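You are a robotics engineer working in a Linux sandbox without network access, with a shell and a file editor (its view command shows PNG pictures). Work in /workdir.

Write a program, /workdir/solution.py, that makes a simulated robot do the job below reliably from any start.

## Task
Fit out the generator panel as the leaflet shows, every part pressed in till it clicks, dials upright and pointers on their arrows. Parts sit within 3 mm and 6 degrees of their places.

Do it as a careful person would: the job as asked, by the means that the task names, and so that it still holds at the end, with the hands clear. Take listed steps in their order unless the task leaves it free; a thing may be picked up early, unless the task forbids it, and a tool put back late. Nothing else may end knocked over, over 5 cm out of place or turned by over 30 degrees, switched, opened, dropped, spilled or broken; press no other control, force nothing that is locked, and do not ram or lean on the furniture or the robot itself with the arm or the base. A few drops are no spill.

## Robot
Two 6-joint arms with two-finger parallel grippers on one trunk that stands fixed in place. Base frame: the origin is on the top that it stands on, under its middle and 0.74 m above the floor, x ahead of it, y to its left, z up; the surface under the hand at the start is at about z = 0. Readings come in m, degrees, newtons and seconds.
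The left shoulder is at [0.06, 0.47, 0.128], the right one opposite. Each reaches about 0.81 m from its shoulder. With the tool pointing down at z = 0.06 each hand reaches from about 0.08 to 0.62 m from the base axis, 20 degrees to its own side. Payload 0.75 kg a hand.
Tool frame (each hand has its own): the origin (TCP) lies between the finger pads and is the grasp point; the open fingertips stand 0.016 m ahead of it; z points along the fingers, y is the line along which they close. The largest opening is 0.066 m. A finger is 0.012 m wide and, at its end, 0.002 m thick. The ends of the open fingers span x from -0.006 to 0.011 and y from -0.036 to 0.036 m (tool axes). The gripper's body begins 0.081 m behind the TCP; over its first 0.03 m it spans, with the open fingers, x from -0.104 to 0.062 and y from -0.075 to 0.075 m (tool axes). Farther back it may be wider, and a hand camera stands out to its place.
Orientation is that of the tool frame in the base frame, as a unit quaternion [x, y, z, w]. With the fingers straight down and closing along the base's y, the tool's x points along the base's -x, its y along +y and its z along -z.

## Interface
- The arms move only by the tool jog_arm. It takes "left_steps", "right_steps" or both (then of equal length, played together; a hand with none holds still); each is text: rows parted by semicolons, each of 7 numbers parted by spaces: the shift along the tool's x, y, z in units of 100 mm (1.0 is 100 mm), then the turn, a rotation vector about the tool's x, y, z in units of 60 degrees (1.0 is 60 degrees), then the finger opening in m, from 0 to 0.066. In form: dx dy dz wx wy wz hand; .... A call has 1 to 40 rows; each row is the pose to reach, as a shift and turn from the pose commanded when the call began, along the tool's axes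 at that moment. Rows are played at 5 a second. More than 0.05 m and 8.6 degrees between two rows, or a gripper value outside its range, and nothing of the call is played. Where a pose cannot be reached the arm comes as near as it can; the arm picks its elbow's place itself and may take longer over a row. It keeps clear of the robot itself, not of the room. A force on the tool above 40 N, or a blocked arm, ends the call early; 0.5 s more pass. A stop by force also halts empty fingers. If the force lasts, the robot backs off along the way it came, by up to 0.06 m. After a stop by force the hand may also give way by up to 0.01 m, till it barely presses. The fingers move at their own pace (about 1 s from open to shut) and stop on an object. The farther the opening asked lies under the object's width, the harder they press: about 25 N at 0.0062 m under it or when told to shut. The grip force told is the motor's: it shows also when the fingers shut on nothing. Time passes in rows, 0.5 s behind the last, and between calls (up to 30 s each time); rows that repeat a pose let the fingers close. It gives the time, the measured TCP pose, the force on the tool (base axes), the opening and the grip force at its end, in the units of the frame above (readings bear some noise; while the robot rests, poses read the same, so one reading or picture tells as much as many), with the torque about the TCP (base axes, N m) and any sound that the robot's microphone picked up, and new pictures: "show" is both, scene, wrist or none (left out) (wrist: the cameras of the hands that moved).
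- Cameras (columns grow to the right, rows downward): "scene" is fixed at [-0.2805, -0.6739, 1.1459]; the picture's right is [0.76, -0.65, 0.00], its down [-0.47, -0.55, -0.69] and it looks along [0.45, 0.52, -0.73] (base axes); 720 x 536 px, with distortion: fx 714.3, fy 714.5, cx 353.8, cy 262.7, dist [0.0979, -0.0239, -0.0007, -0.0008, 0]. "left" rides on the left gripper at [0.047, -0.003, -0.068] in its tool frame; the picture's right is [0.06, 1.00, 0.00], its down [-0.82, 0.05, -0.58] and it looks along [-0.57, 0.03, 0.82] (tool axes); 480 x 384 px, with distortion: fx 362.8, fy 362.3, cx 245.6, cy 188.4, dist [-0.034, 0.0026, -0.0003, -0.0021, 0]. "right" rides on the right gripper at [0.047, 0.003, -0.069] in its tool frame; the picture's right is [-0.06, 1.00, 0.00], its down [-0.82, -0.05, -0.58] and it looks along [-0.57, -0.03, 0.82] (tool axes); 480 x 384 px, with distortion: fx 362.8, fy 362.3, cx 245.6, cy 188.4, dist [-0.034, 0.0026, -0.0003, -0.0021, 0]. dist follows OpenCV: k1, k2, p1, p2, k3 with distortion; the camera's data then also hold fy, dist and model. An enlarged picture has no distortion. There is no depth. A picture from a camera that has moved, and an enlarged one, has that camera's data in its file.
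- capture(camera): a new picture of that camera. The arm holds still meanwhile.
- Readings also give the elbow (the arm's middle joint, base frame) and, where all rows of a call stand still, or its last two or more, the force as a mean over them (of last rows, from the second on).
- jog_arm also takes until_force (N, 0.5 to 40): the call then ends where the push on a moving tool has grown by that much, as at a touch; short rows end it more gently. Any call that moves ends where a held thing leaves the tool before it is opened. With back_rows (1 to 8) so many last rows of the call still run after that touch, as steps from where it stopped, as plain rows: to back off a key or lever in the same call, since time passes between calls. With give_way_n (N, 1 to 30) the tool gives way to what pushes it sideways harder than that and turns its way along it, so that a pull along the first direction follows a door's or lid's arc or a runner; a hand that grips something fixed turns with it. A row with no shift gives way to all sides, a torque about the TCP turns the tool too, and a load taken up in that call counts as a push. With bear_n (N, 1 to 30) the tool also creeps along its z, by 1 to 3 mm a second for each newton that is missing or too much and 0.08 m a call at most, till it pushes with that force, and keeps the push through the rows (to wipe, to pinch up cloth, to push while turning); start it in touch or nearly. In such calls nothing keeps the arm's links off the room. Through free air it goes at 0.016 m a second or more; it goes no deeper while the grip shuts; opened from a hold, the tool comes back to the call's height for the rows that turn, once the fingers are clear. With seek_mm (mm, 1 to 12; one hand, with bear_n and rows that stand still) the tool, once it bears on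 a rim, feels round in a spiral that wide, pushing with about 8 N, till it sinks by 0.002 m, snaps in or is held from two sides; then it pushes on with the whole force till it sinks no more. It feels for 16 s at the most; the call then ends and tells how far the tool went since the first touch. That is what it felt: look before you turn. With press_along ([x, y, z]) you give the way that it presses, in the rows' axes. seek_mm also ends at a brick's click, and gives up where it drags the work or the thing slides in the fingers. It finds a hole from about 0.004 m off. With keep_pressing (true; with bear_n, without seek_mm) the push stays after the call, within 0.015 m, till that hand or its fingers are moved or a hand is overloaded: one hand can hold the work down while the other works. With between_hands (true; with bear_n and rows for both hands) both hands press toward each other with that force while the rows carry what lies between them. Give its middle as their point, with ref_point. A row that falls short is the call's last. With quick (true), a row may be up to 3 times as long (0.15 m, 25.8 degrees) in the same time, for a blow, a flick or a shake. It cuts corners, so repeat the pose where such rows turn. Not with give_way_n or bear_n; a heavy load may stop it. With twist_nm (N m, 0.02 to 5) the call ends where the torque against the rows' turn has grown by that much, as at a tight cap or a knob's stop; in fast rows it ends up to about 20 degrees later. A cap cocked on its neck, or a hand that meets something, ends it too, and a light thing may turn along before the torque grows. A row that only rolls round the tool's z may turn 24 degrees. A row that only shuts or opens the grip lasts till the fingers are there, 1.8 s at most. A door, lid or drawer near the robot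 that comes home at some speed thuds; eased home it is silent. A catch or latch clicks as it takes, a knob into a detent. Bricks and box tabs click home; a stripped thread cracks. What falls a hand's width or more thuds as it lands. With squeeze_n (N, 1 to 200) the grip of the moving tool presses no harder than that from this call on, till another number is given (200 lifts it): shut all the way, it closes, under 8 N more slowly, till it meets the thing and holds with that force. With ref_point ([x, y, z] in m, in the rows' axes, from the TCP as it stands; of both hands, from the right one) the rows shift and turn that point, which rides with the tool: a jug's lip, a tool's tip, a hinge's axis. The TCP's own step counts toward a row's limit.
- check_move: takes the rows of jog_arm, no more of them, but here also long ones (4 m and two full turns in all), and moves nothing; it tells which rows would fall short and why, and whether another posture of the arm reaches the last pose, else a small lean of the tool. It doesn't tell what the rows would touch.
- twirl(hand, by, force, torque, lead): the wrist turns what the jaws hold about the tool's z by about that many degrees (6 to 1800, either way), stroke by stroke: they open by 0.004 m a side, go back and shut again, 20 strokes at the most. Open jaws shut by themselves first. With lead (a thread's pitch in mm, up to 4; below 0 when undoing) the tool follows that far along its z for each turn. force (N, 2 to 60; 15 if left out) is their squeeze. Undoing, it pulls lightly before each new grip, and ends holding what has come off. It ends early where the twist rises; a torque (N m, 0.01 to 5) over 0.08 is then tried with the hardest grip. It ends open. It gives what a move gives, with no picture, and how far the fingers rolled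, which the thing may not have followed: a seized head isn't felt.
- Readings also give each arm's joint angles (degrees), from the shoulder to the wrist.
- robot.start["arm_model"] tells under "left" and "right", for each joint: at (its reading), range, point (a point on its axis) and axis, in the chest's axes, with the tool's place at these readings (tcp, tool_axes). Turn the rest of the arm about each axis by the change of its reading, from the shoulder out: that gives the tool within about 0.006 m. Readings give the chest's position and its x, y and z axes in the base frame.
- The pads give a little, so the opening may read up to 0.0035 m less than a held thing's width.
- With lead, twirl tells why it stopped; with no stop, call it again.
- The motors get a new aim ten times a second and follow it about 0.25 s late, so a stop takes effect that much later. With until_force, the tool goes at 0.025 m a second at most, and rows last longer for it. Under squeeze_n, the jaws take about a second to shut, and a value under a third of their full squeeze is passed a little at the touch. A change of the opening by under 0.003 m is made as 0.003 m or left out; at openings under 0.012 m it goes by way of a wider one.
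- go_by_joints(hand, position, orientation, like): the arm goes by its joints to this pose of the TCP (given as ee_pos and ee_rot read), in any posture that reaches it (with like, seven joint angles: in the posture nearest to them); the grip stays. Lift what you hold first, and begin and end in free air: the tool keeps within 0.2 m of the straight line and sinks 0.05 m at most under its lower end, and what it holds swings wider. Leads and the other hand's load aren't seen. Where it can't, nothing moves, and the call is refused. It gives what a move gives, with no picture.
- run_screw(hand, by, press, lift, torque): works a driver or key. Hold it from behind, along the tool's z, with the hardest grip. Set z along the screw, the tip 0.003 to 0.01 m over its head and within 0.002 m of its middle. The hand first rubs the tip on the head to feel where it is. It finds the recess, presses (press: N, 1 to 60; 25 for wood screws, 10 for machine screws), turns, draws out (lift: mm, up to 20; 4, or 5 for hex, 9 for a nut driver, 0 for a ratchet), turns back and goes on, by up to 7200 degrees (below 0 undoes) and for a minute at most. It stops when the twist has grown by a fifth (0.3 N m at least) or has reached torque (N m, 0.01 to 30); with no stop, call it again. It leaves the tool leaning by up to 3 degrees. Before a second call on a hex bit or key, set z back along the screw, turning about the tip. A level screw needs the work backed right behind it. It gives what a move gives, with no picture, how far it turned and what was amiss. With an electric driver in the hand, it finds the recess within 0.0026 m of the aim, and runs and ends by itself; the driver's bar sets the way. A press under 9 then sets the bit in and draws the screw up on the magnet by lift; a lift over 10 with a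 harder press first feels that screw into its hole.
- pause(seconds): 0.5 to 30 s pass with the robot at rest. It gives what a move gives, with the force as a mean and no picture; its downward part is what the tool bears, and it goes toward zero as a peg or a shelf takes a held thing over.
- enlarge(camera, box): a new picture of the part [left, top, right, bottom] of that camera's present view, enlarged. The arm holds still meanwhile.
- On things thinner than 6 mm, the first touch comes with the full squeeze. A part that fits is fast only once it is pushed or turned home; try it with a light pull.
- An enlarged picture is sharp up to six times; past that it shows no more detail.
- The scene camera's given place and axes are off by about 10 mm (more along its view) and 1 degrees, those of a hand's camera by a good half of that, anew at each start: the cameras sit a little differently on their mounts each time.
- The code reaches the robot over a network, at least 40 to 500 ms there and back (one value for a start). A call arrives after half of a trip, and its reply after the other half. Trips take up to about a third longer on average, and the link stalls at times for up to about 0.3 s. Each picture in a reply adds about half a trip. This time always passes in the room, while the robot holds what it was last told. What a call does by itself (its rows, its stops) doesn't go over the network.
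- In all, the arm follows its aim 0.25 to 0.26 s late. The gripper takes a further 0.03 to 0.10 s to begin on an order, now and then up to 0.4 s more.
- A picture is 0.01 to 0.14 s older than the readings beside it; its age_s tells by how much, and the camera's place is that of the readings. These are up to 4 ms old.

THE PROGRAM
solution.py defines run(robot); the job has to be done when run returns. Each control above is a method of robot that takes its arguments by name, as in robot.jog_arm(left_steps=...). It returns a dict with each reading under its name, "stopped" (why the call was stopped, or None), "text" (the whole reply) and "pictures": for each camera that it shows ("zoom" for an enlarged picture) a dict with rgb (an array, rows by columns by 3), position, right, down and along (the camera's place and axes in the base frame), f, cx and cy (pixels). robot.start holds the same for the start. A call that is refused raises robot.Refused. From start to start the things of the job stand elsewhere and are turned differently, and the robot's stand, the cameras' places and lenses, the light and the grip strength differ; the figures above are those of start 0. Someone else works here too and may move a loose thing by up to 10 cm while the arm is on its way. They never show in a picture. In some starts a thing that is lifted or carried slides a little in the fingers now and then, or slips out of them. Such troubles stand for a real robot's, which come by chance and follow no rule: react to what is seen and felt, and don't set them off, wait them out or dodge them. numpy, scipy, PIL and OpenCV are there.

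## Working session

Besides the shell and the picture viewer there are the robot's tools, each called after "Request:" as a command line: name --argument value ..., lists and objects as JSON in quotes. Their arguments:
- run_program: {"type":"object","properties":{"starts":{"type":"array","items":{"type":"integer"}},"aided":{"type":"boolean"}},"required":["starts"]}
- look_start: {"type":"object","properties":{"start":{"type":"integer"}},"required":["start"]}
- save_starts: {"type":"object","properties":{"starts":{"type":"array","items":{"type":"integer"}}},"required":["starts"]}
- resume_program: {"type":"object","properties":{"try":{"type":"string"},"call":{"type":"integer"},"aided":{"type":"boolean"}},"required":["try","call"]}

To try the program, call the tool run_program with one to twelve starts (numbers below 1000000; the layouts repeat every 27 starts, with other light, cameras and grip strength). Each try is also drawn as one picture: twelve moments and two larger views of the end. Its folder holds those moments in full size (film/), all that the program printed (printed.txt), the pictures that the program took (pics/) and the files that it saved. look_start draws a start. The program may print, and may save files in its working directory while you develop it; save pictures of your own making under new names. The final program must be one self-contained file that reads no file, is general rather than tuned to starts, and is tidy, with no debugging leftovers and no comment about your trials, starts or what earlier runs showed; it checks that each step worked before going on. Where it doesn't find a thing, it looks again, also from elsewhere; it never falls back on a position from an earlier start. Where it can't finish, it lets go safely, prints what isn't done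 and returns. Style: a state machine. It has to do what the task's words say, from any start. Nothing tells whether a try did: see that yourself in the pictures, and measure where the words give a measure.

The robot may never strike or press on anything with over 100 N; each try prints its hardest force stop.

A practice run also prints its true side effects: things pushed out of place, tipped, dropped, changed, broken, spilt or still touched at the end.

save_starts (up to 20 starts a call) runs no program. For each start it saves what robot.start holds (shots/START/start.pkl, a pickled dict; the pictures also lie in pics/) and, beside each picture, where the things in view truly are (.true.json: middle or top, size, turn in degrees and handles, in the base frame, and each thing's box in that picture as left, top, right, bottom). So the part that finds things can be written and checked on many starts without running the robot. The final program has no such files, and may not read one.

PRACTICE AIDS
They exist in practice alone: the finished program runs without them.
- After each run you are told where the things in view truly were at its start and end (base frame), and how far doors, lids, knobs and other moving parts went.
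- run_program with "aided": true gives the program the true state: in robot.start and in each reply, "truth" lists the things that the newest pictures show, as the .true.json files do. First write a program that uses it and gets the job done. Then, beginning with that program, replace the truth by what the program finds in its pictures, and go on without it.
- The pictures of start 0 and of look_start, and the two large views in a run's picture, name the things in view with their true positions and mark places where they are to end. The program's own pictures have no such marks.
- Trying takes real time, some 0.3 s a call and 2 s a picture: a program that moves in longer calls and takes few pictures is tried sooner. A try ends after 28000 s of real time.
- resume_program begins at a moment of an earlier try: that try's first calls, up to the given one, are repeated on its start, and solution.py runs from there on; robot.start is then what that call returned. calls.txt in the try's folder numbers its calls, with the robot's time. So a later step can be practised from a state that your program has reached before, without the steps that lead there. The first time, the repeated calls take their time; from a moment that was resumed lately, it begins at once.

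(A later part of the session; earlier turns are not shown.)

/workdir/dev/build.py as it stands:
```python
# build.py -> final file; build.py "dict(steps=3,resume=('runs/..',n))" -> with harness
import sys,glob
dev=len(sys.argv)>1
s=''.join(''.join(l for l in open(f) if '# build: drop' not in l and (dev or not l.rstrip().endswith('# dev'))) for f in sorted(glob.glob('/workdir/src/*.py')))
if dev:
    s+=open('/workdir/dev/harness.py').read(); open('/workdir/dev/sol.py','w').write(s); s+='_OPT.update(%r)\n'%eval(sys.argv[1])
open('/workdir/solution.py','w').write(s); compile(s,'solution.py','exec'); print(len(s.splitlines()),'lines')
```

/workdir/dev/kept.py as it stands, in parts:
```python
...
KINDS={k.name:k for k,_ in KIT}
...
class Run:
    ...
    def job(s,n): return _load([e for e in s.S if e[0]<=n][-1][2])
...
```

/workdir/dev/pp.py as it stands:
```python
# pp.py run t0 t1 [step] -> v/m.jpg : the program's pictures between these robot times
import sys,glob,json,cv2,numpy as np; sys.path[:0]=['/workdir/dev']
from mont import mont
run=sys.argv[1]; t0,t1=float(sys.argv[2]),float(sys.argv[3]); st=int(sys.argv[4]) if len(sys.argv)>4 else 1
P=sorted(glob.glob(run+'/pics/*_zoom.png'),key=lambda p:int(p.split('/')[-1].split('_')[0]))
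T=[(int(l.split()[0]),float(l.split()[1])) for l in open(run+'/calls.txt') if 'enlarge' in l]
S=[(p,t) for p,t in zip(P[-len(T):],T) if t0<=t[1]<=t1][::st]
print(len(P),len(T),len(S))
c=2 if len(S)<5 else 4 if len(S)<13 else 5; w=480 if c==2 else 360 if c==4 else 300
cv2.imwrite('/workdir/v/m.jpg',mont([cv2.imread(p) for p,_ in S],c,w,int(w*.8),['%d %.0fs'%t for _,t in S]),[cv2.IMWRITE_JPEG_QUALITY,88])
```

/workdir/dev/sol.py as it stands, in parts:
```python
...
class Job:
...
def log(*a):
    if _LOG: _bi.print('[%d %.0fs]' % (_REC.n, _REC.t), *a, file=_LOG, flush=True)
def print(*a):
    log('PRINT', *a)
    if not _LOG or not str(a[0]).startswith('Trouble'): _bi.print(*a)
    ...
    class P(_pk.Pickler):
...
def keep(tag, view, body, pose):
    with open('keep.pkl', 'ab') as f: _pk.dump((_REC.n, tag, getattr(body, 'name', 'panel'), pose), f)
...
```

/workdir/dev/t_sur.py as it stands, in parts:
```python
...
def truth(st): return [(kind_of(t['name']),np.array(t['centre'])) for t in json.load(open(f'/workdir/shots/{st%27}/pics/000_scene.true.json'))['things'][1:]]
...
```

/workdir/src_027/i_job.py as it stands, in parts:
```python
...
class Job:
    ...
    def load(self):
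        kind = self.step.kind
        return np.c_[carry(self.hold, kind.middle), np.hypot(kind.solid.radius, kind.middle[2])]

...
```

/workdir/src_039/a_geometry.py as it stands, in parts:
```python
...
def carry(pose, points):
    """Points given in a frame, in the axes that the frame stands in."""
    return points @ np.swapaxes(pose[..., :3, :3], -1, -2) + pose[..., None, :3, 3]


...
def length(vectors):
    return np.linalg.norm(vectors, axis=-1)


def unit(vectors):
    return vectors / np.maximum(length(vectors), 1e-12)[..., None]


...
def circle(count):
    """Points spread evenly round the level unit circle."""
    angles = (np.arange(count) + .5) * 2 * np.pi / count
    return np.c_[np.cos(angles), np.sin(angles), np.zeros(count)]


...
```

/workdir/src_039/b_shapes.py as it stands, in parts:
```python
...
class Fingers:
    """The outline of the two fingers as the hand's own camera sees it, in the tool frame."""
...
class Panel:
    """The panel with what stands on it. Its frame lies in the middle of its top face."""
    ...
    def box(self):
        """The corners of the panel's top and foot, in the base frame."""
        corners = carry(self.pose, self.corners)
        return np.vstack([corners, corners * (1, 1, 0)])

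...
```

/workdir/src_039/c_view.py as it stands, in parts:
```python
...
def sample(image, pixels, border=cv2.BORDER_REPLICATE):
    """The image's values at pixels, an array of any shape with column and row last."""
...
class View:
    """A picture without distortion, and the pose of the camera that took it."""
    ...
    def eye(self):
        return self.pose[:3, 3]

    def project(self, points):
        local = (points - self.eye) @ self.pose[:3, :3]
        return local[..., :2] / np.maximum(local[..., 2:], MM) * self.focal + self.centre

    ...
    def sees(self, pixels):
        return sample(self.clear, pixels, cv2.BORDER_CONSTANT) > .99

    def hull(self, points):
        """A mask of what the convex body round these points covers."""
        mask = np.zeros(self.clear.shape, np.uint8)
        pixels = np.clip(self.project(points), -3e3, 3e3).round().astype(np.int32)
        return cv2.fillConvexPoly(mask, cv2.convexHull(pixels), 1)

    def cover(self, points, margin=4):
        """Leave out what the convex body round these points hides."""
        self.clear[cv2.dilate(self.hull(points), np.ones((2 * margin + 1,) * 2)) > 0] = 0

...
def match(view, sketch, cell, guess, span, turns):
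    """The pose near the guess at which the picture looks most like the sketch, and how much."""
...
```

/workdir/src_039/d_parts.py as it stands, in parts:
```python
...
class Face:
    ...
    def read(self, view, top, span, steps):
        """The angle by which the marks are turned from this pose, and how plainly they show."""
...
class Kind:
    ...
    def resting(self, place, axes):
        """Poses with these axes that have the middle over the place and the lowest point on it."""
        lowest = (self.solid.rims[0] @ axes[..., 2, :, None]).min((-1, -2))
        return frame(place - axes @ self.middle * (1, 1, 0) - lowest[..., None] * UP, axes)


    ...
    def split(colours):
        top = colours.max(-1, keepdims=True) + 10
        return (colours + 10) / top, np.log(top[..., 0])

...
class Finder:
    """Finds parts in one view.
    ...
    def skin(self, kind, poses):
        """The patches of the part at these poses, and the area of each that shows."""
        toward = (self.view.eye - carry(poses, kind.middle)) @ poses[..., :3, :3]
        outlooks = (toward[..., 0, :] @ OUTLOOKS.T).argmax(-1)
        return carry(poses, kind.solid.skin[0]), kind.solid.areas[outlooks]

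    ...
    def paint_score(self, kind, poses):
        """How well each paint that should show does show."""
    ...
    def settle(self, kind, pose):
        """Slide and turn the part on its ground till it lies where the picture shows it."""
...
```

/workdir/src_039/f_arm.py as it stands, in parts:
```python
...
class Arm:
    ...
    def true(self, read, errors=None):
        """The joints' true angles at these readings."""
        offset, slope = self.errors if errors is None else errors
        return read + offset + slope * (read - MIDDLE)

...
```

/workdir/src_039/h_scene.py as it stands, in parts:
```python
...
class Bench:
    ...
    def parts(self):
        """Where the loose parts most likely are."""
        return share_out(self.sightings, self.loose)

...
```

View /workdir/v/m1.jpg

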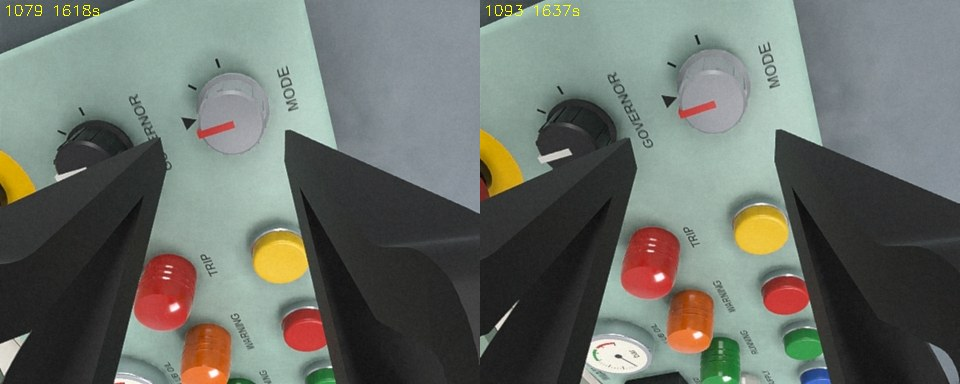

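View /workdir/v/m.jpg

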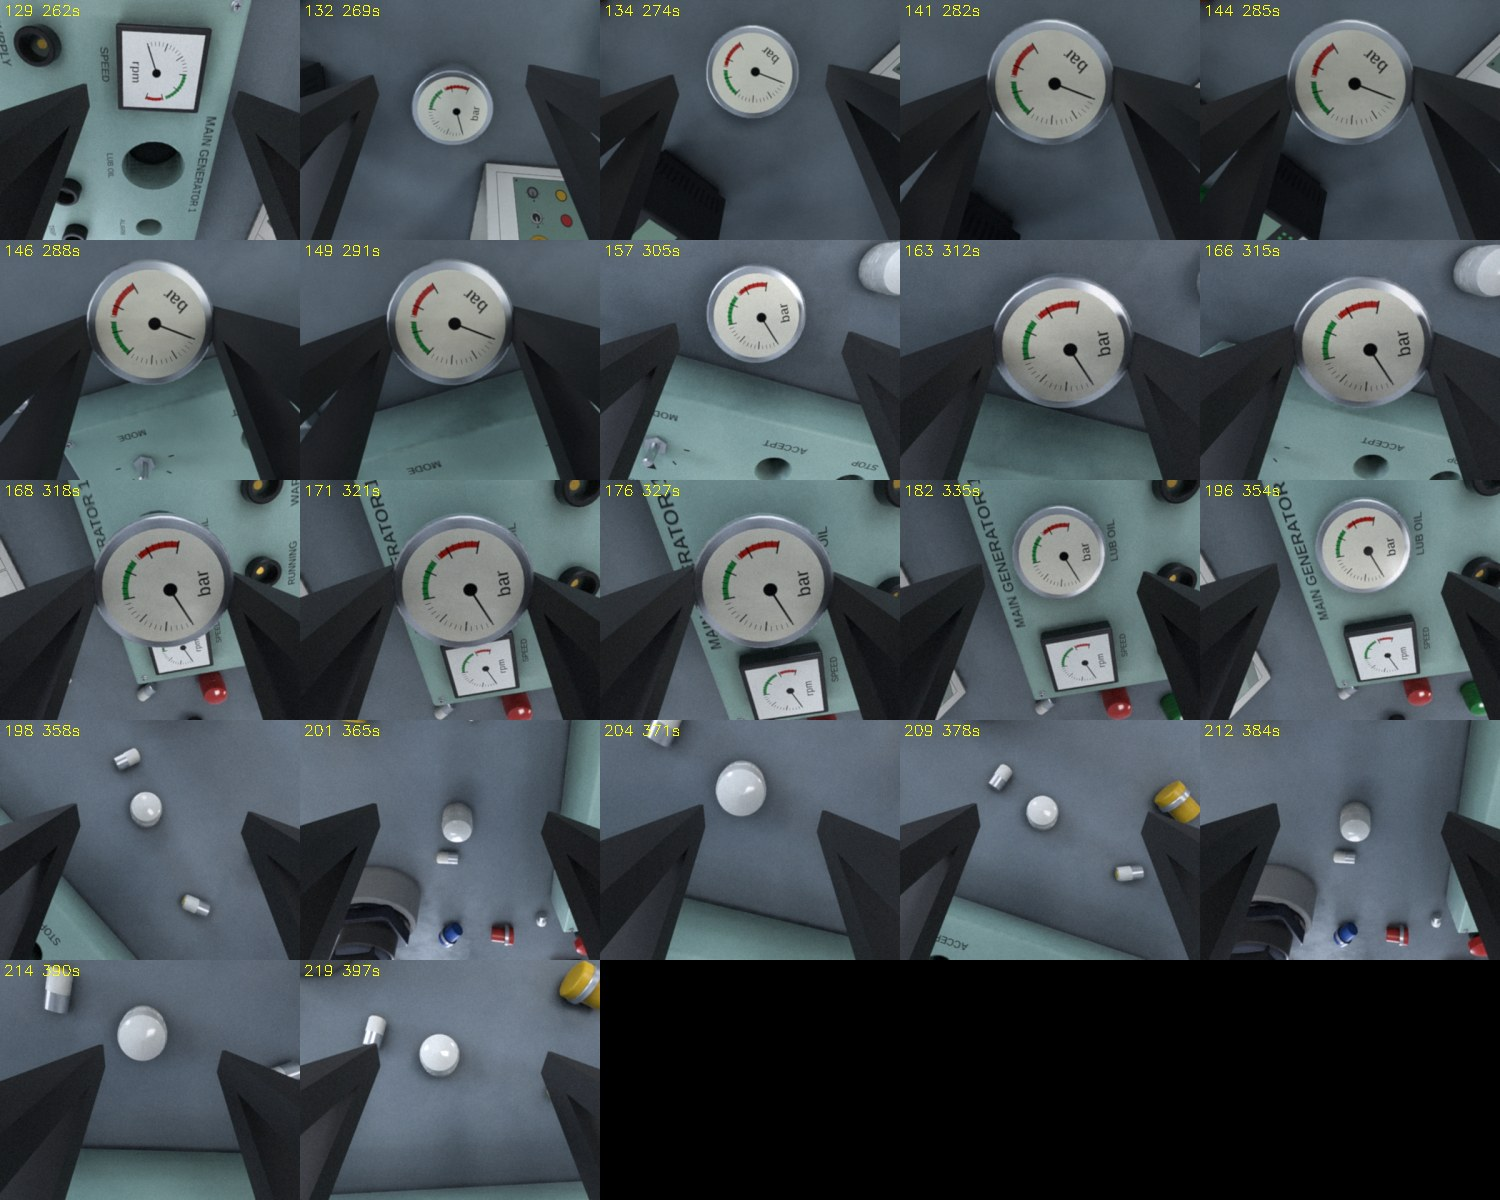

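```bash
cd /workdir; sed -n 1,149p src/d_parts.py | cut -c1-140; grep -n "PAINTS\|LEEWAY" src/b_shapes.py | head; python3 dev/pp.py runs/040_start124 400 520
```

```text
from c_view import *  # build: drop


# --------------------------------------------------------------------- parts

class Face:
    """The marks on a part's top that tell which way it points, drawn so far from its middle."""

    def __init__(self, paint, half):
        self.cell = half * MM / 36
        fine = paint(lattice(np.full(2, 36 * self.cell), self.cell / 3) / MM)
        self.sketch = cv2.GaussianBlur(fine.astype(np.float32), (0, 0), 2.5)[::3, ::3].copy()

    def read(self, view, top, span, steps):
        """The angle by which the marks are turned from this pose, and how plainly they show."""
        pose = top
        for reach, step in steps:
            pose, likeness = match(view, self.sketch, self.cell, pose, span,
                                   np.arange(-reach, reach + step / 2, step) * DEG)
        return bearing(pose[:3, 0] @ top[:3, :3]), likeness


def dial(radius, green_to, red_from):
    """A dial whose scale has this radius in mm; its green and red arcs part at these degrees."""
    def paint(places):
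        """The arcs, the ticks, the hub and the needle at rest."""
        away = places[..., :2] / radius + (0, .15)
        out, angle = length(away), (bearing(away) / DEG + 90) % 360 - 90
        tick = 200 - 220 / 6 * np.clip(np.round((200 - angle) * 6 / 220), 0, 6)
        colours = np.full(places.shape, PAINTS['white'])
        colours[(out > .87) & (out < .985) & (angle < 90) & (angle > green_to)] = PAINTS['green']
        colours[(out > .87) & (out < .985) & (angle < red_from) & (angle > -20)] = PAINTS['red']
        lines = (out * np.abs(angle - tick) * DEG < .024) & (out < 1)
        colours[lines & ((out > .77) | (tick == 200)) | (out < .146)] = PAINTS['black']
        return colours
    return Face(paint, 16)


def pointer(body, stripe):
    """A knob's top with its stripe."""
    def paint(places):
        marked = (np.abs(places[..., :1]) < 1.2) & (places[..., 1:2] > 0)
        return np.where(marked, PAINTS[stripe], PAINTS[body])
    return Face(paint, 8.5)


class Kind:
    """A kind of part. Its z axis points out of the panel, its y axis up a dial or along a pointer.

    In mm: `pinch` is the height at which it is held; `mouth` and `seat` are the heights of its
    foot over the panel as it enters and when it is home. `tilts` are the degrees at which it
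    can rest, the usual one first, and `face` is given where it has to point the right way.
    """

    def __init__(self, name, solid, pinch, mouth, seat, tilts, face=None):
        self.name, self.solid, self.face = name, solid, face
        self.pinch, self.mouth, self.seat = np.array([0, 0, pinch * MM]), mouth * MM, seat * MM
        self.tilts, self.lying = np.array(tilts) * DEG, sorted(tilts)[1]
        self.middle = np.array([0, 0, solid.height / 2])
        self.width = 2 * np.interp(pinch * MM + np.arange(-4, 5) * MM, solid.z, solid.r).max()
        self.attitudes = np.array([turn(2, azimuth) @ turn(1, tilt) for tilt in self.tilts
                                   for azimuth in self.azimuths(tilt)])

    def azimuths(self, tilt):
        """The turns on the table that tell apart how the part looks at this tilt."""
        if 0 < tilt < np.pi:
            return np.arange(0, 360, 20) * DEG
        return np.arange(0, 90, 10 if self.solid.square else 90) * DEG

    def oriented(self, view, pose, steps=((180, 12), (8, 2))):
        """The pose turned as the part's face shows it, and how plainly that shows."""
        angle, likeness = self.face.read(view, pose @ frame(2 * self.middle), 1.2 * MM, steps)
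        return pose @ frame(axes=turn(2, self.squared(angle))), likeness

    def squared(self, angle):
        """The nearest turn about its axis that leaves the part's shape as it is."""
        return np.round(angle / (np.pi / 2)) * np.pi / 2 if self.solid.square else angle

    def resting(self, place, axes):
        """Poses with these axes that have the middle over the place and the lowest point on it."""
        lowest = (self.solid.rims[0] @ axes[..., 2, :, None]).min((-1, -2))
        return frame(place - axes @ self.middle * (1, 1, 0) - lowest[..., None] * UP, axes)


def lens(paint):
    solid = Solid((0, 14.1, paint), (18.5, 14.1, paint), (26.2, 12.5, paint), (29, 0, paint))
    return Kind(f'{paint} lens', solid, pinch=14, mouth=10, seat=.5, tilts=(0, 90, 170))


def button(paint):
    solid = Solid((0, 10.85, paint), (19.7, 10.85, paint), (19.7, 14.5, 'steel'),
                  (24.2, 14.5, 'steel'), (24.2, 13.5, 'steel'), (32.1, 13.5, paint), (33, 0, paint))
    return Kind(f'{paint} button', solid, pinch=27.5, mouth=0, seat=-20, tilts=(83, 0, 180))


def knob(paint, stripe):
    solid = Solid((0, 14.5, paint), (1.5, 14.5, paint), (1.5, 12.1, paint), (16.9, 12.1, paint),
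                  (18.2, 11.1, paint), (18.2, 0, paint))
    return Kind(f'{paint} knob', solid, pinch=11, mouth=15, seat=1.8, tilts=(0, 97, 180),
                face=pointer(paint, stripe))


METER = Kind(
    'speed meter',
    Solid((0, 21.9, 'black'), (28.3, 21.9, 'black'), (28.3, 23.8, 'black'), (38.5, 23.8, 'black'),
          (39.3, 20.6, 'black'), (39.3, 0, 'white'), square=True),
    pinch=35.5, mouth=0, seat=-28, tilts=(0, 86, 180), face=dial(16.4, 22, 15))
GAUGE = Kind(
    'oil gauge',
    Solid((0, 22.6, 'steel'), (27.7, 22.6, 'steel'), (27.7, 26, 'steel'), (38.2, 26, 'steel'),
          (39.1, 22.2, 'steel'), (39.1, 0, 'white')),
    pinch=35, mouth=0, seat=-28, tilts=(0, 83, 180), face=dial(17.8, 38, 30))
BUZZER = Kind(
    'buzzer',
    Solid((0, 11, 'black'), (19.4, 11, 'black'), (19.4, 15, 'black'), (31.5, 15, 'black'),
          *((33.2, r, 'steel') for r in (11.8, 9.95, 7.75, 5.9, 3.7, 0))),
    pinch=27.5, mouth=0, seat=-20, tilts=(0, 78, 180))
MUSHROOM = Kind(
    'mushroom button',
    Solid((0, 10.9, 'black'), (19.9, 10.9, 'black'), (19.9, 14.4, 'black'), (32.7, 14.4, 'black'),
          (32.7, 19.9, 'red'), (42.8, 19.9, 'red'), (48, 0, 'red')),
    pinch=36, mouth=0, seat=-20, tilts=(0, 75, 170))
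BULB = Kind(
    'bulb',
    Solid((0, 5.5, 'steel'), (1, 6.3, 'steel'), (11.75, 6.5, 'steel'), (22.25, 6.5, 'white'),
          (23.65, 4.1, 'white'), (24, 0, 'yellow')),
    pinch=18.5, mouth=10, seat=0, tilts=(90, 0, 180))

# The leaflet's steps in their order: each part with its place on the panel, in mm.
KIT = [*zip((METER, GAUGE, BUZZER, MUSHROOM), (hole[:2] for hole in HOLES)),
       *((BULB, (x, LAMP_ROW)) for x in COLUMNS),
       *zip(map(lens, ('white', 'green', 'orange', 'red')), ((x, LAMP_ROW) for x in COLUMNS)),
       *zip(map(button, ('blue', 'green', 'red', 'yellow')), (hole[:2] for hole in HOLES[4:])),
       *zip((knob('black', 'white'), knob('grey', 'red')), SHAFTS)]


# ------------------------------------------------------------- finding parts

# How far a paint may differ: in its tint, and in the logarithm of its brightness down and up.
LEEWAY = {'table': (.05, .4, .25), 'shade': (.05, .25, .3), 'panel': (.06, .35, .25),
          'black': (.15, 9, .5), 'grey': (.08, .35, .3), 'steel': (.15, .7, 9),
          'white': (.09, .22, 9)}
BRIGHT_LEEWAY = (.13, .7, .45)
LIKELY, SURE = .2, .3  # scores of sightings
LOW_ODDS, MORE_ODDS = .65, .25  # that a part lies at an unusual tilt, and more once it may have


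@functools.cache
def paint_table():
6:# Typical colours on a table that shows as PAINTS['table'].
7:PAINTS = {'table': (95, 105, 112), 'shade': (47, 51, 54), 'panel': (128, 158, 148),
12:PAINT_NUMBER = {paint: number for number, paint in enumerate(PAINTS)}
189:        colours = np.full(places.shape, PAINTS['table'], np.float32)
190:        colours[(np.abs(places[..., :2]) < PANEL_HALF).all(-1)] = PAINTS['panel']
194:            colours[(away.max(-1) if square else length(away)) < half] = PAINTS[paint]
196:            colours[length(places[..., :2] - pose[:2, 3]) < solid.radius] = PAINTS[solid.paints[-1]]
302 302 21
```

View /workdir/v/m.jpg

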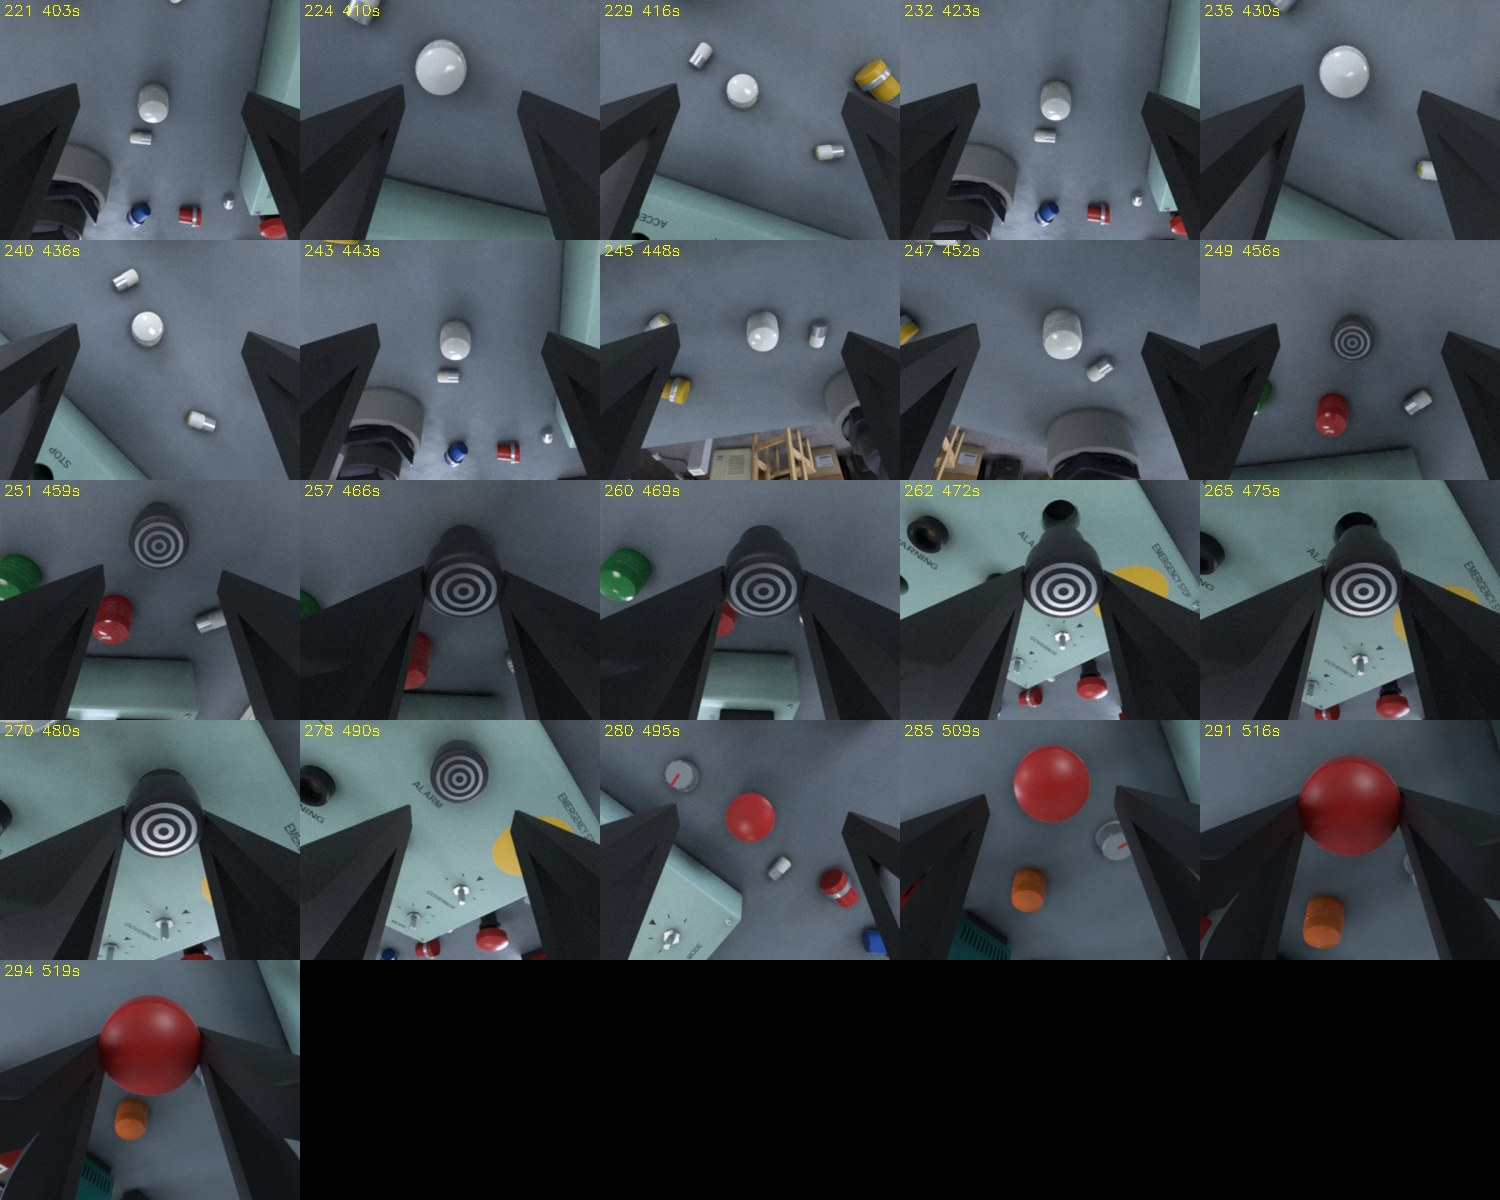

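```bash
cd /workdir; python3 dev/build.py "dict(steps=9, until=1300)"
```

```text
2517 lines
```

Request:
run_program --starts '[124,118]'

```text
start 124: the program ran to its end; ended at 872 s after 573 calls; force stops 0; side effects: none; picture: runs/041_start124/film.png
truly, at the start (base frame, m): generator panel middle [0.323, 0.106, 0.033], turned -90.0 degrees; square speed meter middle [0.536, 0.342, 0.02], turned 101.0 degrees; round oil gauge middle [0.451, -0.169, 0.02], turned 180.0 degrees; alarm buzzer middle [0.387, 0.399, 0.017], turned 92.0 degrees; red mushroom button middle [0.265, -0.123, 0.024], turned -86.0 degrees; panel bulb middle [0.435, 0.323, 0.007], turned -146.0 degrees; panel bulb middle [0.207, -0.099, 0.007], turned 87.0 degrees; panel bulb middle [0.148, 0.195, 0.007], turned 115.0 degrees; panel bulb middle [0.1, 0.051, 0.007], turned -15.0 degrees; white lamp lens middle [0.122, 0.101, 0.014], turned 111.0 degrees; green lamp lens middle [0.293, 0.358, 0.014], turned -30.0 degrees; orange lamp lens middle [0.337, -0.197, 0.014], turned -171.0 degrees; red lamp lens middle [0.357, 0.327, 0.014], turned 125.0 degrees; blue push button middle [0.069, -0.106, 0.013], turned 40.0 degrees; green push button middle [0.228, 0.393, 0.013], turned -28.0 degrees; red push button middle [0.147, -0.122, 0.013], turned 171.0 degrees
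truly, at the end (base frame, m): generator panel middle [0.323, 0.106, 0.033], turned -90.0 degrees; square speed meter middle [0.384, 0.224, 0.044], turned -90.0 degrees; round oil gauge middle [0.383, 0.148, 0.044], turned -91.0 degrees; alarm buzzer middle [0.383, 0.076, 0.049], turned 62.0 degrees; red mushroom button middle [0.382, -0.006, 0.056], turned 154.0 degrees; panel bulb middle [0.317, 0.124, 0.064], turned -140.0 degrees; panel bulb middle [0.318, 0.179, 0.064], turned -105.0 degrees; panel bulb middle [0.317, 0.069, 0.064], turned 69.0 degrees; white lamp lens middle [0.318, 0.234, 0.067], turned 98.0 degrees; green lamp lens middle [0.293, 0.358, 0.014], turned -30.0 degrees; orange lamp lens middle [0.337, -0.197, 0.014], turned -171.0 degrees; red lamp lens middle [0.357, 0.327, 0.014], turned 125.0 degrees; blue push button middle [0.069, -0.106, 0.013], turned 40.0 degrees; green push button middle [0.228, 0.393, 0.013], turned -28.0 degrees; red push button middle [0.147, -0.122, 0.013], turned 171.0 degrees; yellow push button middle [0.072, 0.219, 0.013], turned 65.0 degrees

start 118: the program ran to its end; ended at 1039 s after 604 calls; force stops 0; side effects: none; picture: runs/041_start118/film.png
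truly, at the start (base frame, m): generator panel middle [0.261, 0.108, 0.033], turned -92.0 degrees; square speed meter middle [0.426, 0.427, 0.02], turned -121.0 degrees; round oil gauge middle [0.448, -0.161, 0.02], turned -77.0 degrees; alarm buzzer middle [0.572, 0.411, 0.017], turned 128.0 degrees; red mushroom button middle [0.242, -0.146, 0.024], turned 119.0 degrees; panel bulb middle [0.287, -0.23, 0.007], turned -120.0 degrees; panel bulb middle [0.155, 0.299, 0.007], turned 167.0 degrees; panel bulb middle [0.222, -0.208, 0.007], turned 16.0 degrees; white lamp lens middle [0.152, -0.093, 0.014], turned 168.0 degrees; green lamp lens middle [0.269, 0.474, 0.014], turned -63.0 degrees; orange lamp lens middle [0.01, -0.17, 0.014], turned 174.0 degrees; red lamp lens middle [0.035, 0.211, 0.014], turned -59.0 degrees; blue push button middle [0.311, -0.116, 0.013], turned -15.0 degrees; green push button middle [0.413, 0.13, 0.013], turned -38.0 degrees; red push button middle [0.505, -0.27, 0.013], turned 61.0 degrees; yellow push button middle [0.39, 0.338, 0.013], turned 15.0 degrees
truly, at the end (base frame, m): generator panel middle [0.261, 0.108, 0.033], turned -92.0 degrees; square speed meter middle [0.325, 0.224, 0.044], turned -92.0 degrees; round oil gauge middle [0.322, 0.148, 0.044], turned -91.0 degrees; alarm buzzer middle [0.32, 0.076, 0.049], turned 98.0 degrees; red mushroom button middle [0.317, -0.006, 0.056], turned -108.0 degrees; panel bulb middle [0.257, 0.181, 0.064], turned 142.0 degrees; panel bulb middle [0.254, 0.071, 0.064], turned -105.0 degrees; panel bulb middle [0.255, 0.126, 0.064], turned 163.0 degrees; white lamp lens middle [0.259, 0.236, 0.067], turned -119.0 degrees; green lamp lens middle [0.269, 0.474, 0.014],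 turned -63.0 degrees; orange lamp lens middle [0.01, -0.17, 0.014], turned 174.0 degrees; red lamp lens middle [0.035, 0.211, 0.014], turned -59.0 degrees; blue push button middle [0.311, -0.116, 0.013], turned -15.0 degrees; green push button middle [0.413, 0.13, 0.013], turned -38.0 degrees; red push button middle [0.505, -0.27, 0.013], turned 61.0 degrees; yellow push button middle [0.39, 0.338, 0.013], turned 15.0 degrees
```

```bash
cd /workdir; cp dev/final_040.py solution.py; grep -n "PRINT\|confirm" runs/041_start124/log.txt | cut -c1-140 | head -40; grep "study" runs/041_start124/log.txt | head -24 | cut -c1-330; echo; grep -n "PRINT\|confirm" runs/041_start118/log.txt | cut -c1-140 | tail -8; sed -n 6,12p src/b_shapes.py
```

```text
45:[98 215s] confirm share 0.83 paint 0.90 [-0.28 -0.06 -0.13 -0.02  0.    0.01]
77:[133 270s] confirm share 0.95 paint 0.80 [-0.82 -0.32 -0.04  0.    0.01  0.  ]
87:[155 300s] confirm share 0.81 paint 0.88 [ 0.82  0.78 -2.03 -0.01  0.03  0.  ]
122:[198 357s] confirm share 0.90 paint 0.76 [-0.4   0.41 -0.86 -0.01 -0.    0.  ]
151:[232 407s] confirm share 0.97 paint 0.68 [-3.06 -0.24 -0.63 -0.   -0.01 -0.  ]
180:[275 467s] confirm share 0.73 paint 0.76 [ 1.35  0.77  0.01 -0.   -0.   -4.7 ]
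190:[297 497s] confirm share 0.65 paint 0.61 [-2.21 -0.15  0.06  0.    0.    1.3 ]
197:[320 528s] confirm share 0.77 paint 0.52 [ 0.02 -1.8  -0.3   0.   -0.01 -0.  ]
225:[354 575s] confirm share 0.77 paint 0.54 [-4.79 -1.02 -0.64 -0.01  0.    0.67]
232:[378 610s] confirm share 0.85 paint 0.57 [ 3.25  1.17  0.01 -0.01  0.01 -0.  ]
260:[412 656s] confirm share 0.73 paint 0.33 [ 0.37 -0.36 -0.52  0.01 -0.01  0.65]
270:[435 690s] confirm share 0.85 paint 0.43 [ 0.43  0.29 -0.49 -0.    0.01  0.  ]
298:[470 742s] confirm share 0.69 paint 0.73 [ 2.76 -1.28 -0.5  -0.   -0.01 -0.57]
308:[493 773s] confirm share 0.58 paint 0.69 [-1.96 -4.31 -0.28  0.    0.    6.76]
315:[515 804s] confirm share 0.88 paint 0.36 [-0.05 -2.02 -0.57  0.01  0.    0.  ]
342:[546 841s] confirm share 0.79 paint 0.71 [-0.42 -0.7  -0.19 -0.   -0.01  0.  ]
[39 77s] study right [('oil gauge', 0.59, 1.0), ('grey knob', 0.38, 1.0), ('orange lens', 0.31, -1.0)]
[41 83s] study right [('mushroom button', 0.54, 1.0), ('bulb', 0.32, 0.0), ('red button', 0.26, 0.1)]
[43 86s] study right [('oil gauge', 0.45, 1.0), ('orange lens', 0.4, 1.0), ('grey knob', 0.4, 1.0), ('red lens', 0.24, 1.0), ('red button', 0.23, 0.1)]
[46 95s] study left [('black knob', 0.55, 1.0), ('green lens', 0.47, 1.0), ('buzzer', 0.4, 1.0), ('red lens', 0.4, 1.0), ('bulb', 0.23, 0.0)]
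[48 99s] study left [('speed meter', 0.39, 1.0), ('red lens', 0.38, 1.0), ('bulb', 0.31, 0.0)]
[50 103s] study left [('yellow button', 0.34, 0.1), ('bulb', 0.31, 0.0), ('bulb', 0.29, 0.0)]
[52 108s] study left [('green lens', 0.47, 1.0), ('red lens', 0.37, 1.0), ('green button', 0.29, 0.1)]
[54 111s] study left []
[57 118s] study left [('grey knob', 0.36, 1.0)]
[60 128s] study left [('bulb', 0.37, 0.0), ('bulb', 0.34, -0.0), ('blue button', 0.34, 0.1), ('red button', 0.32, 0.1)]
[62 132s] study left [('bulb', 0.39, -0.0), ('green button', 0.28, 0.1), ('yellow button', 0.28, 0.1)]
[64 136s] study left [('speed meter', 0.36, 1.0), ('bulb', 0.27, 0.0)]
[66 140s] study left [('buzzer', 0.43, 1.0)]
[70 152s] study right []
[72 155s] study right [('oil gauge', 0.49, 1.0)]
[74 160s] study right [('oil gauge', 0.78, 1.0), ('grey knob', 0.39, 1.0)]
[76 164s] study right [('oil gauge', 0.61, 1.0), ('orange lens', 0.32, -1.0)]
[81 178s] study left [('green button', 0.36, 0.1)]
[83 182s] study left [('bulb', 0.31, 0.0)]
[85 186s] study left [('green button', 0.41, 0.1)]
[87 190s] study left [('buzzer', 0.4, 1.0), ('red lens', 0.36, 1.0), ('bulb', 0.35, 0.0), ('speed meter', 0.28, 1.0)]
[89 195s] study left [('speed meter', 0.34, 1.0)]
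[92 202s] study right [('orange lens', 0.35, -1.0)]
[96 212s] study left [('buzzer', 0.35, 1.0), ('speed meter', 0.29, 1.0)]

229:[380 684s] confirm share 0.79 paint 0.51 [-0.36 -0.05 -0.25 -0.01 -0.    0.  ]
252:[414 740s] confirm share 0.71 paint 0.80 [-2.38 -0.94  0.66 -0.    0.01 -0.5 ]
259:[437 777s] confirm share 0.87 paint 0.28 [ 1.22  1.67 -1.35  0.    0.    0.27]
266:[460 813s] confirm share 0.84 paint 0.49 [ 0.67 -0.1  -0.33 -0.01  0.01 -0.  ]
294:[495 872s] confirm share 0.61 paint 0.52 [-1.26  0.09 -0.2   0.   -0.   -4.17]
304:[517 907s] confirm share 0.78 paint 0.67 [-1.3   1.79 -0.2  -0.01 -0.01 -0.  ]
332:[550 952s] confirm share 0.92 paint 0.72 [-0.05 -0.04 -0.14 -0.   -0.    0.  ]
342:[576 999s] confirm share 0.89 paint 0.18 [-0.92  0.98 -0.61  0.    0.02 -0.  ]
# Typical colours on a table that shows as PAINTS['table'].
PAINTS = {'table': (95, 105, 112), 'shade': (47, 51, 54), 'panel': (128, 158, 148),
          'hole': (60, 72, 68), 'black': (45, 47, 50), 'grey': (108, 110, 115),
          'steel': (120, 124, 128), 'white': (186, 186, 181), 'red': (148, 46, 45),
          'orange': (178, 94, 43), 'yellow': (165, 135, 38), 'green': (40, 110, 57),
          'blue': (38, 69, 138)}
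PAINT_NUMBER = {paint: number for number, paint in enumerate(PAINTS)}
```

```bash
cd /workdir; cat dev/t_sur.py | head -40; for r in runs/0[34]*; do if [ -f $r/keep.pkl ] && head -c 300 $r/log.txt | grep -q "^\[[0-2] "; then echo -n "$(basename $r) "; fi; done; echo; ls shots/0 shots/0/pics; python3 -c "
import json;d=json.load(open('shots/0/pics/000_scene.true.json'));print(type(d), d[:2] if isinstance(d,list) else list(d.items())[:2])" | cut -c1-600; sed -n 1,75p src/c_view.py
```

```text
# replay the survey's study calls offline and compare with the truth
from kept import *; import json,time,sol
sol.log=lambda *a:None
def kind_of(name):
    w=name.split(); return KINDS[{'meter':'speed meter','gauge':'oil gauge','buzzer':'buzzer','bulb':'bulb'}.get(w[-1]) or ('mushroom button' if 'mush' in name else w[0]+' '+w[-1])]
def truth(st): return [(kind_of(t['name']),np.array(t['centre'])) for t in json.load(open(f'/workdir/shots/{st%27}/pics/000_scene.true.json'))['things'][1:]]
def replay(run):
    R=Run(run); n1=R.S[1][0]; job=R.job(n1); b=job.bench; b.sightings=[]; b.clutter=Clutter(); b.panel.__dict__.update({**Panel().__dict__,'pose':b.panel.pose})
    ns=[int(l[1:].split()[0]) for l in open(run+'/log.txt') if ' study ' in l]; t0=time.time(); ns=[n for n in ns if n<=n1]
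    for n in ns:
        v=R.view(n); b.arm=b.arms[v.side]; b.study(v)
    P=b.parts(); tr=truth(int(run.split('start')[1]))
    print(run,'%.1fs/view'%((time.time()-t0)/len(ns)),'missed',[(k.name,c) for k,c in tr if not any(p.kind is k and length(p.middle-c)<.015 for p in P)],
      'other',[(p.kind.name,round(float(p.score),2),(p.middle/MM).astype(int).tolist()) for p in b.sightings if not any(length(p.middle-c)<.015 for k,c in tr)])
    return job
if __name__=='__main__':
    for run in sys.argv[1:]: replay(run)
031_start12 031_start14 031_start2 031_start23 031_start26 031_start6 031_start7 031_start8 032_start13 032_start17 032_start18 032_start19 032_start23 033_start13 033_start17 033_start18 033_start19 033_start20 033_start21 033_start25 033_start26 033_start4 034_start0 034_start1 034_start10 034_start11 034_start15 034_start3 034_start5 034_start9 035_start12 035_start14 035_start16 035_start2 035_start22 035_start23 035_start6 035_start7 035_start8 036_start10 036_start11 036_start14 036_start16 036_start22 036_start23 036_start3 036_start7 036_start9 037_start1 037_start11 037_start13 037_start14 037_start18 037_start22 037_start23 037_start5 037_start7 039_start27 039_start28 039_start29 039_start30 039_start31 039_start32 039_start33 039_start34 039_start35 041_start118 041_start124 
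shots/0:
pics
start.pkl

shots/0/pics:
000_left.json
000_left.png
000_left.true.json
000_right.json
000_right.png
000_right.true.json
000_scene.json
000_scene.png
000_scene.true.json
<class 'dict'> [('time_s', 0.0), ('things', [{'name': 'generator panel', 'centre': [0.24, 0.128, 0.033], 'size': [0.32, 0.21, 0.066], 'yaw': 179.0, 'tilt': 0, 'foot_top_z': [0.0, 0.066], 'box': [198, 229, 387, 380]}, {'name': 'square speed meter', 'centre': [0.43, 0.423, 0.02], 'size': [0.048, 0.048, 0.039], 'yaw': -36.0, 'tilt': 0, 'foot_top_z': [0.0, 0.039], 'box': [272, 176, 293, 202]}, {'name': 'round oil gauge', 'centre': [0.443, -0.134, 0.02], 'size': [0.052, 0.052, 0.039], 'yaw': -105.0, 'tilt': 0, 'foot_top_z': [0.0, 0.039], 'box': [443, 310, 471, 342]}, {'name': 'alarm buzzer', 'centr
from b_shapes import *  # build: drop


# ------------------------------------------------------------------ pictures

# How many pixels far an edge is looked for, round by round, when a body is fitted to a picture.
WIDE_SEARCH = (14, 10, 7, 5, 4, 3, 2, 2)


def camera_pose(picture):
    axes = np.c_[picture['right'], picture['down'], picture['along']]
    return frame(picture['position'], Rotation.from_matrix(axes).as_matrix())


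def sample(image, pixels, border=cv2.BORDER_REPLICATE):
    """The image's values at pixels, an array of any shape with column and row last."""
    flat = np.clip(pixels.reshape(-1, 2), -1e4, 1e4).astype(np.float32)
    padded = np.zeros((len(flat) // 512 + 1, 512, 2), np.float32)
    padded.reshape(-1, 2)[:len(flat)] = flat
    values = cv2.remap(image, padded, None, cv2.INTER_LINEAR, borderMode=border)
    return values.reshape(-1, *image.shape[2:])[:len(flat)].reshape(
        pixels.shape[:-1] + image.shape[2:])


def disc(size):
    return cv2.getStructuringElement(cv2.MORPH_ELLIPSE, (size, size))


def opened(mask, size):
    """The mask without the bits into which no box of this size fits."""
    return cv2.morphologyEx(np.uint8(mask), cv2.MORPH_OPEN, np.ones(np.broadcast_to(size, 2)))


class View:
    """A picture without distortion, and the pose of the camera that took it."""

    def __init__(self, picture, pose):
        self.pose, self.focal = pose, picture['f']
        self.centre = np.array([picture['cx'], picture['cy']])
        self.rgb = cv2.GaussianBlur(picture['rgb'].astype(np.float32), (0, 0), .7)
        self.clear = np.ones(self.rgb.shape[:2], np.float32)
        across, down = (cv2.Sobel(self.rgb, -1, *order, scale=1 / 8) for order in ((1, 0), (0, 1)))
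        xx, yy, xy = (across * across).mean(2), (down * down).mean(2), (across * down).mean(2)
        scale = .7 * (xx + yy + cv2.GaussianBlur(xx + yy, (0, 0), 2.5)) + 5
        self.grain = cv2.GaussianBlur(np.dstack([xx - yy, 2 * xy]) / scale[..., None], (0, 0), .7)

    @property
    def eye(self):
        return self.pose[:3, 3]

    def project(self, points):
        local = (points - self.eye) @ self.pose[:3, :3]
        return local[..., :2] / np.maximum(local[..., 2:], MM) * self.focal + self.centre

    def rays(self, pixels):
        flat = (pixels - self.centre) / self.focal
        return np.concatenate([flat, np.ones_like(flat[..., :1])], -1) @ self.pose[:3, :3].T

    def meet(self, pixels, height):
        """Where the lines of sight through these pixels come down to the height."""
        rays = self.rays(pixels)
        return self.eye + rays * (height - self.eye[2]) / np.minimum(rays[..., 2:], -1e-3)

    def sees(self, pixels):
        return sample(self.clear, pixels, cv2.BORDER_CONSTANT) > .99

    def hull(self, points):
        """A mask of what the convex body round these points covers."""
        mask = np.zeros(self.clear.shape, np.uint8)
        pixels = np.clip(self.project(points), -3e3, 3e3).round().astype(np.int32)
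        return cv2.fillConvexPoly(mask, cv2.convexHull(pixels), 1)

    def cover(self, points, margin=4):
        """Leave out what the convex body round these points hides."""
        self.clear[cv2.dilate(self.hull(points), np.ones((2 * margin + 1,) * 2)) > 0] = 0
```

```bash
cd /workdir/dev; cat > mk_sur.py <<'EOF'
# survey views of every start that was run, with the truth -> sur.pkl
from t_sur import *
import re
runs={}
for r in sorted(glob.glob('/workdir/runs/0[34]*')):
    if os.path.exists(r+'/keep.pkl') and re.match(r'\[[0-2] ',open(r+'/log.txt').read(9)): runs.setdefault(int(r.split('start')[1]),[]).append(r)
D=[]
for st,rs in sorted(runs.items()):
    for run in rs[::-1]:
        try:
            R=Run(run); n1=R.S[1][0]; job=R.job(n1); b=job.bench
        except Exception as e: print(run,repr(e)[:80]); continue
        ns=[int(l[1:].split()[0]) for l in open(run+'/log.txt') if ' study ' in l]; ns=[n for n in ns if n<=n1]
        D.append(dict(start=st,run=run,panel=b.panel.pose,views=[(n,*R.V[n]) for n in ns],found=[(p.kind.name,p.middle,p.score) for p in b.parts()])); break
K={}
for d in D:
    for name,m,s in d['found']:
        if name in('black knob','grey knob','yellow button'): K.setdefault((d['start']%27,name),[]).append((s,m))
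for d in D:
    tr=[(k.name,c) for k,c in truth(d['start'])]
    for name in ('black knob','grey knob','yellow button'):
        if name not in [t[0] for t in tr] and (d['start']%27,name) in K: tr.append((name,max(K[d['start']%27,name],key=lambda e:e[0])[1]))
    d['truth']=tr
pickle.dump(D,open('sur.pkl','wb')); print(len(D),[(d['start'],len(d['views']),len(d['truth'])) for d in D])
for d in D:
    miss=[n for n,c in d['truth'] if not any(n==f and length(m-c)<.015 for f,m,s in d['found'])]
    if miss: print(d['start'],'missed',miss)
EOF
sed -i 's/^from kept import \*; import json/from kept import *; import os,json/' t_sur.py; python3 mk_sur.py
```

```text
37 [(0, 28, 18), (1, 29, 17), (2, 29, 18), (3, 27, 18), (4, 26, 18), (5, 29, 18), (6, 27, 18), (7, 29, 18), (8, 27, 18), (9, 26, 18), (10, 28, 17), (11, 26, 18), (12, 29, 18), (13, 25, 18), (14, 27, 18), (15, 29, 18), (16, 25, 18), (17, 26, 17), (18, 26, 18), (19, 26, 18), (20, 28, 18), (21, 22, 18), (22, 27, 18), (23, 28, 18), (25, 30, 18), (26, 27, 18), (27, 27, 18), (28, 29, 17), (29, 26, 18), (30, 28, 18), (31, 29, 18), (32, 26, 18), (33, 27, 18), (34, 26, 18), (35, 29, 18), (118, 29, 17), (124, 23, 18)]
0 missed ['bulb']
2 missed ['bulb']
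5 missed ['bulb']
7 missed ['bulb']
8 missed ['bulb']
9 missed ['bulb']
11 missed ['bulb']
12 missed ['bulb', 'bulb', 'white lens']
13 missed ['oil gauge', 'bulb', 'blue button']
16 missed ['bulb']
20 missed ['buzzer']
21 missed ['bulb', 'white lens']
22 missed ['buzzer']
23 missed ['blue button']
26 missed ['bulb']
27 missed ['bulb']
28 missed ['bulb']
29 missed ['bulb']
30 missed ['bulb']
34 missed ['bulb']
35 missed ['buzzer']
124 missed ['white lens']
```

```bash
cd /workdir/dev; cat > sur.py <<'EOF'
from kept import *; import sol,time
sol.log=lambda *a:None; cv2.setNumThreads(1)
D=pickle.load(open('/workdir/dev/sur.pkl','rb'))
def views(d):
    for n,p,side,pose,tool,opening,table in d['views']:
        v=View(pic(p),pose)
        for h in Fingers(opening).hulls: v.cover(carry(tool,h),3)
        v.table,v.tool,v.side,v.n=table,tool,side,n; yield v
def panel_of(d): p=Panel(); p.pose=d['panel']; return p
EOF
cat > t_wl.py <<'EOF'
from sur import *
from multiprocessing import Pool
def one(d):
    out=[]; P=panel_of(d)
    for v in views(d):
        f=None
        for name,c in d['truth']:
            if name not in('white lens','buzzer','grey knob','black knob'): continue
            k=KINDS[name]; pose=k.resting(c*(1,1,0),np.eye(3))
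            if not v.sees(v.project(carry(pose,k.solid.rims[0]))).all() or unit(v.eye-c)[2]<.6 or sample(v.hull(P.box()),v.project(c))>0: continue
            f=f or Finder(v,v.table,P); s=f.settle(k,pose)
            pts,ar=f.skin(k,s.pose); col=sample(f.colours,v.project(pts)); lev=np.log(col.max(-1)+10); w=ar>0
            ring=v.project(c*(1,1,0)+np.vstack([circle(24)*r for r in(.03,.04,.05)])); b=sample(f.bare,ring,cv2.BORDER_CONSTANT)>0
            loc=np.log(np.median(sample(f.colours,ring)[b],0).max()+10) if b.sum()>5 else np.nan
            riv={o:f.settle(KINDS[o],KINDS[o].resting(c*(1,1,0),np.eye(3))).score for o in('white lens','buzzer','grey knob','black knob') if o!=name}
            out.append((d['start'],v.n,name,s.score,f.paint_score(k,s.pose),np.average(lev,weights=ar),loc,riv,v.project(c),unit(v.eye-c)[2]))
    return out
if __name__=='__main__':
    R=sum(Pool(2).map(one,D,1),[]); pickle.dump(R,open('wl.pkl','wb'))
    for name in('white lens','buzzer','grey knob','black knob'):
        r=[e for e in R if e[2]==name]; A=np.array([e[3:7] for e in r]); ok=np.isfinite(A[:,3])
        print(name,len(r),'score q',np.quantile(A[:,0],[.05,.25,.5,.75]),'paint',np.quantile(A[:,1],[.05,.25,.5,.75]),'level %.2f sd %.2f | local %.2f sd %.2f | diff %.2f sd %.2f'%(A[ok,2].mean(),A[ok,2].std(),A[ok,3].mean(),A[ok,3].std(),(A[ok,2]-A[ok,3]).mean(),(A[ok,2]-A[ok,3]).std()))
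        for o in r[0][7]: x=np.array([e[7][o] for e in r]); print('    as',o,np.quantile(x,[.5,.75,.95,1]),'beats',int((x>A[:,0]).sum()))
EOF
time python3 t_wl.py
```

```text
white lens 104 score q [0.06 0.47 0.58 0.67] paint [0.37 0.51 0.59 0.69] level 5.06 sd 0.11 | local 4.74 sd 0.09 | diff 0.32 sd 0.11
    as buzzer [0.27 0.34 0.37 0.39] beats 13
    as grey knob [0.11 0.14 0.18 0.2 ] beats 7
    as black knob [0.14 0.16 0.19 0.21] beats 2
buzzer 92 score q [0.22 0.35 0.43 0.53] paint [0.72 0.78 0.83 0.88] level 4.44 sd 0.20 | local 4.72 sd 0.11 | diff -0.28 sd 0.15
    as white lens [0.14 0.2  0.36 0.43] beats 2
    as grey knob [0.11 0.14 0.18 0.19] beats 1
    as black knob [0.14 0.17 0.2  0.23] beats 1
grey knob 122 score q [0.27 0.38 0.41 0.45] paint [0.48 0.57 0.65 0.69] level 4.73 sd 0.11 | local 4.71 sd 0.10 | diff 0.02 sd 0.08
    as white lens [0.1  0.13 0.19 0.2 ] beats 0
    as buzzer [0.2  0.26 0.32 0.37] beats 0
    as black knob [0.15 0.17 0.19 0.21] beats 0
black knob 145 score q [0.51 0.55 0.57 0.59] paint [0.74 0.84 0.87 0.89] level 4.06 sd 0.13 | local 4.75 sd 0.10 | diff -0.69 sd 0.09
    as white lens [0.12 0.15 0.18 0.23] beats 0
    as buzzer [0.19 0.27 0.32 0.38] beats 0
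    as grey knob [0.1  0.12 0.18 0.2 ] beats 0
real	1m23.427s
user	2m37.729s
sys	0m0.921s
```

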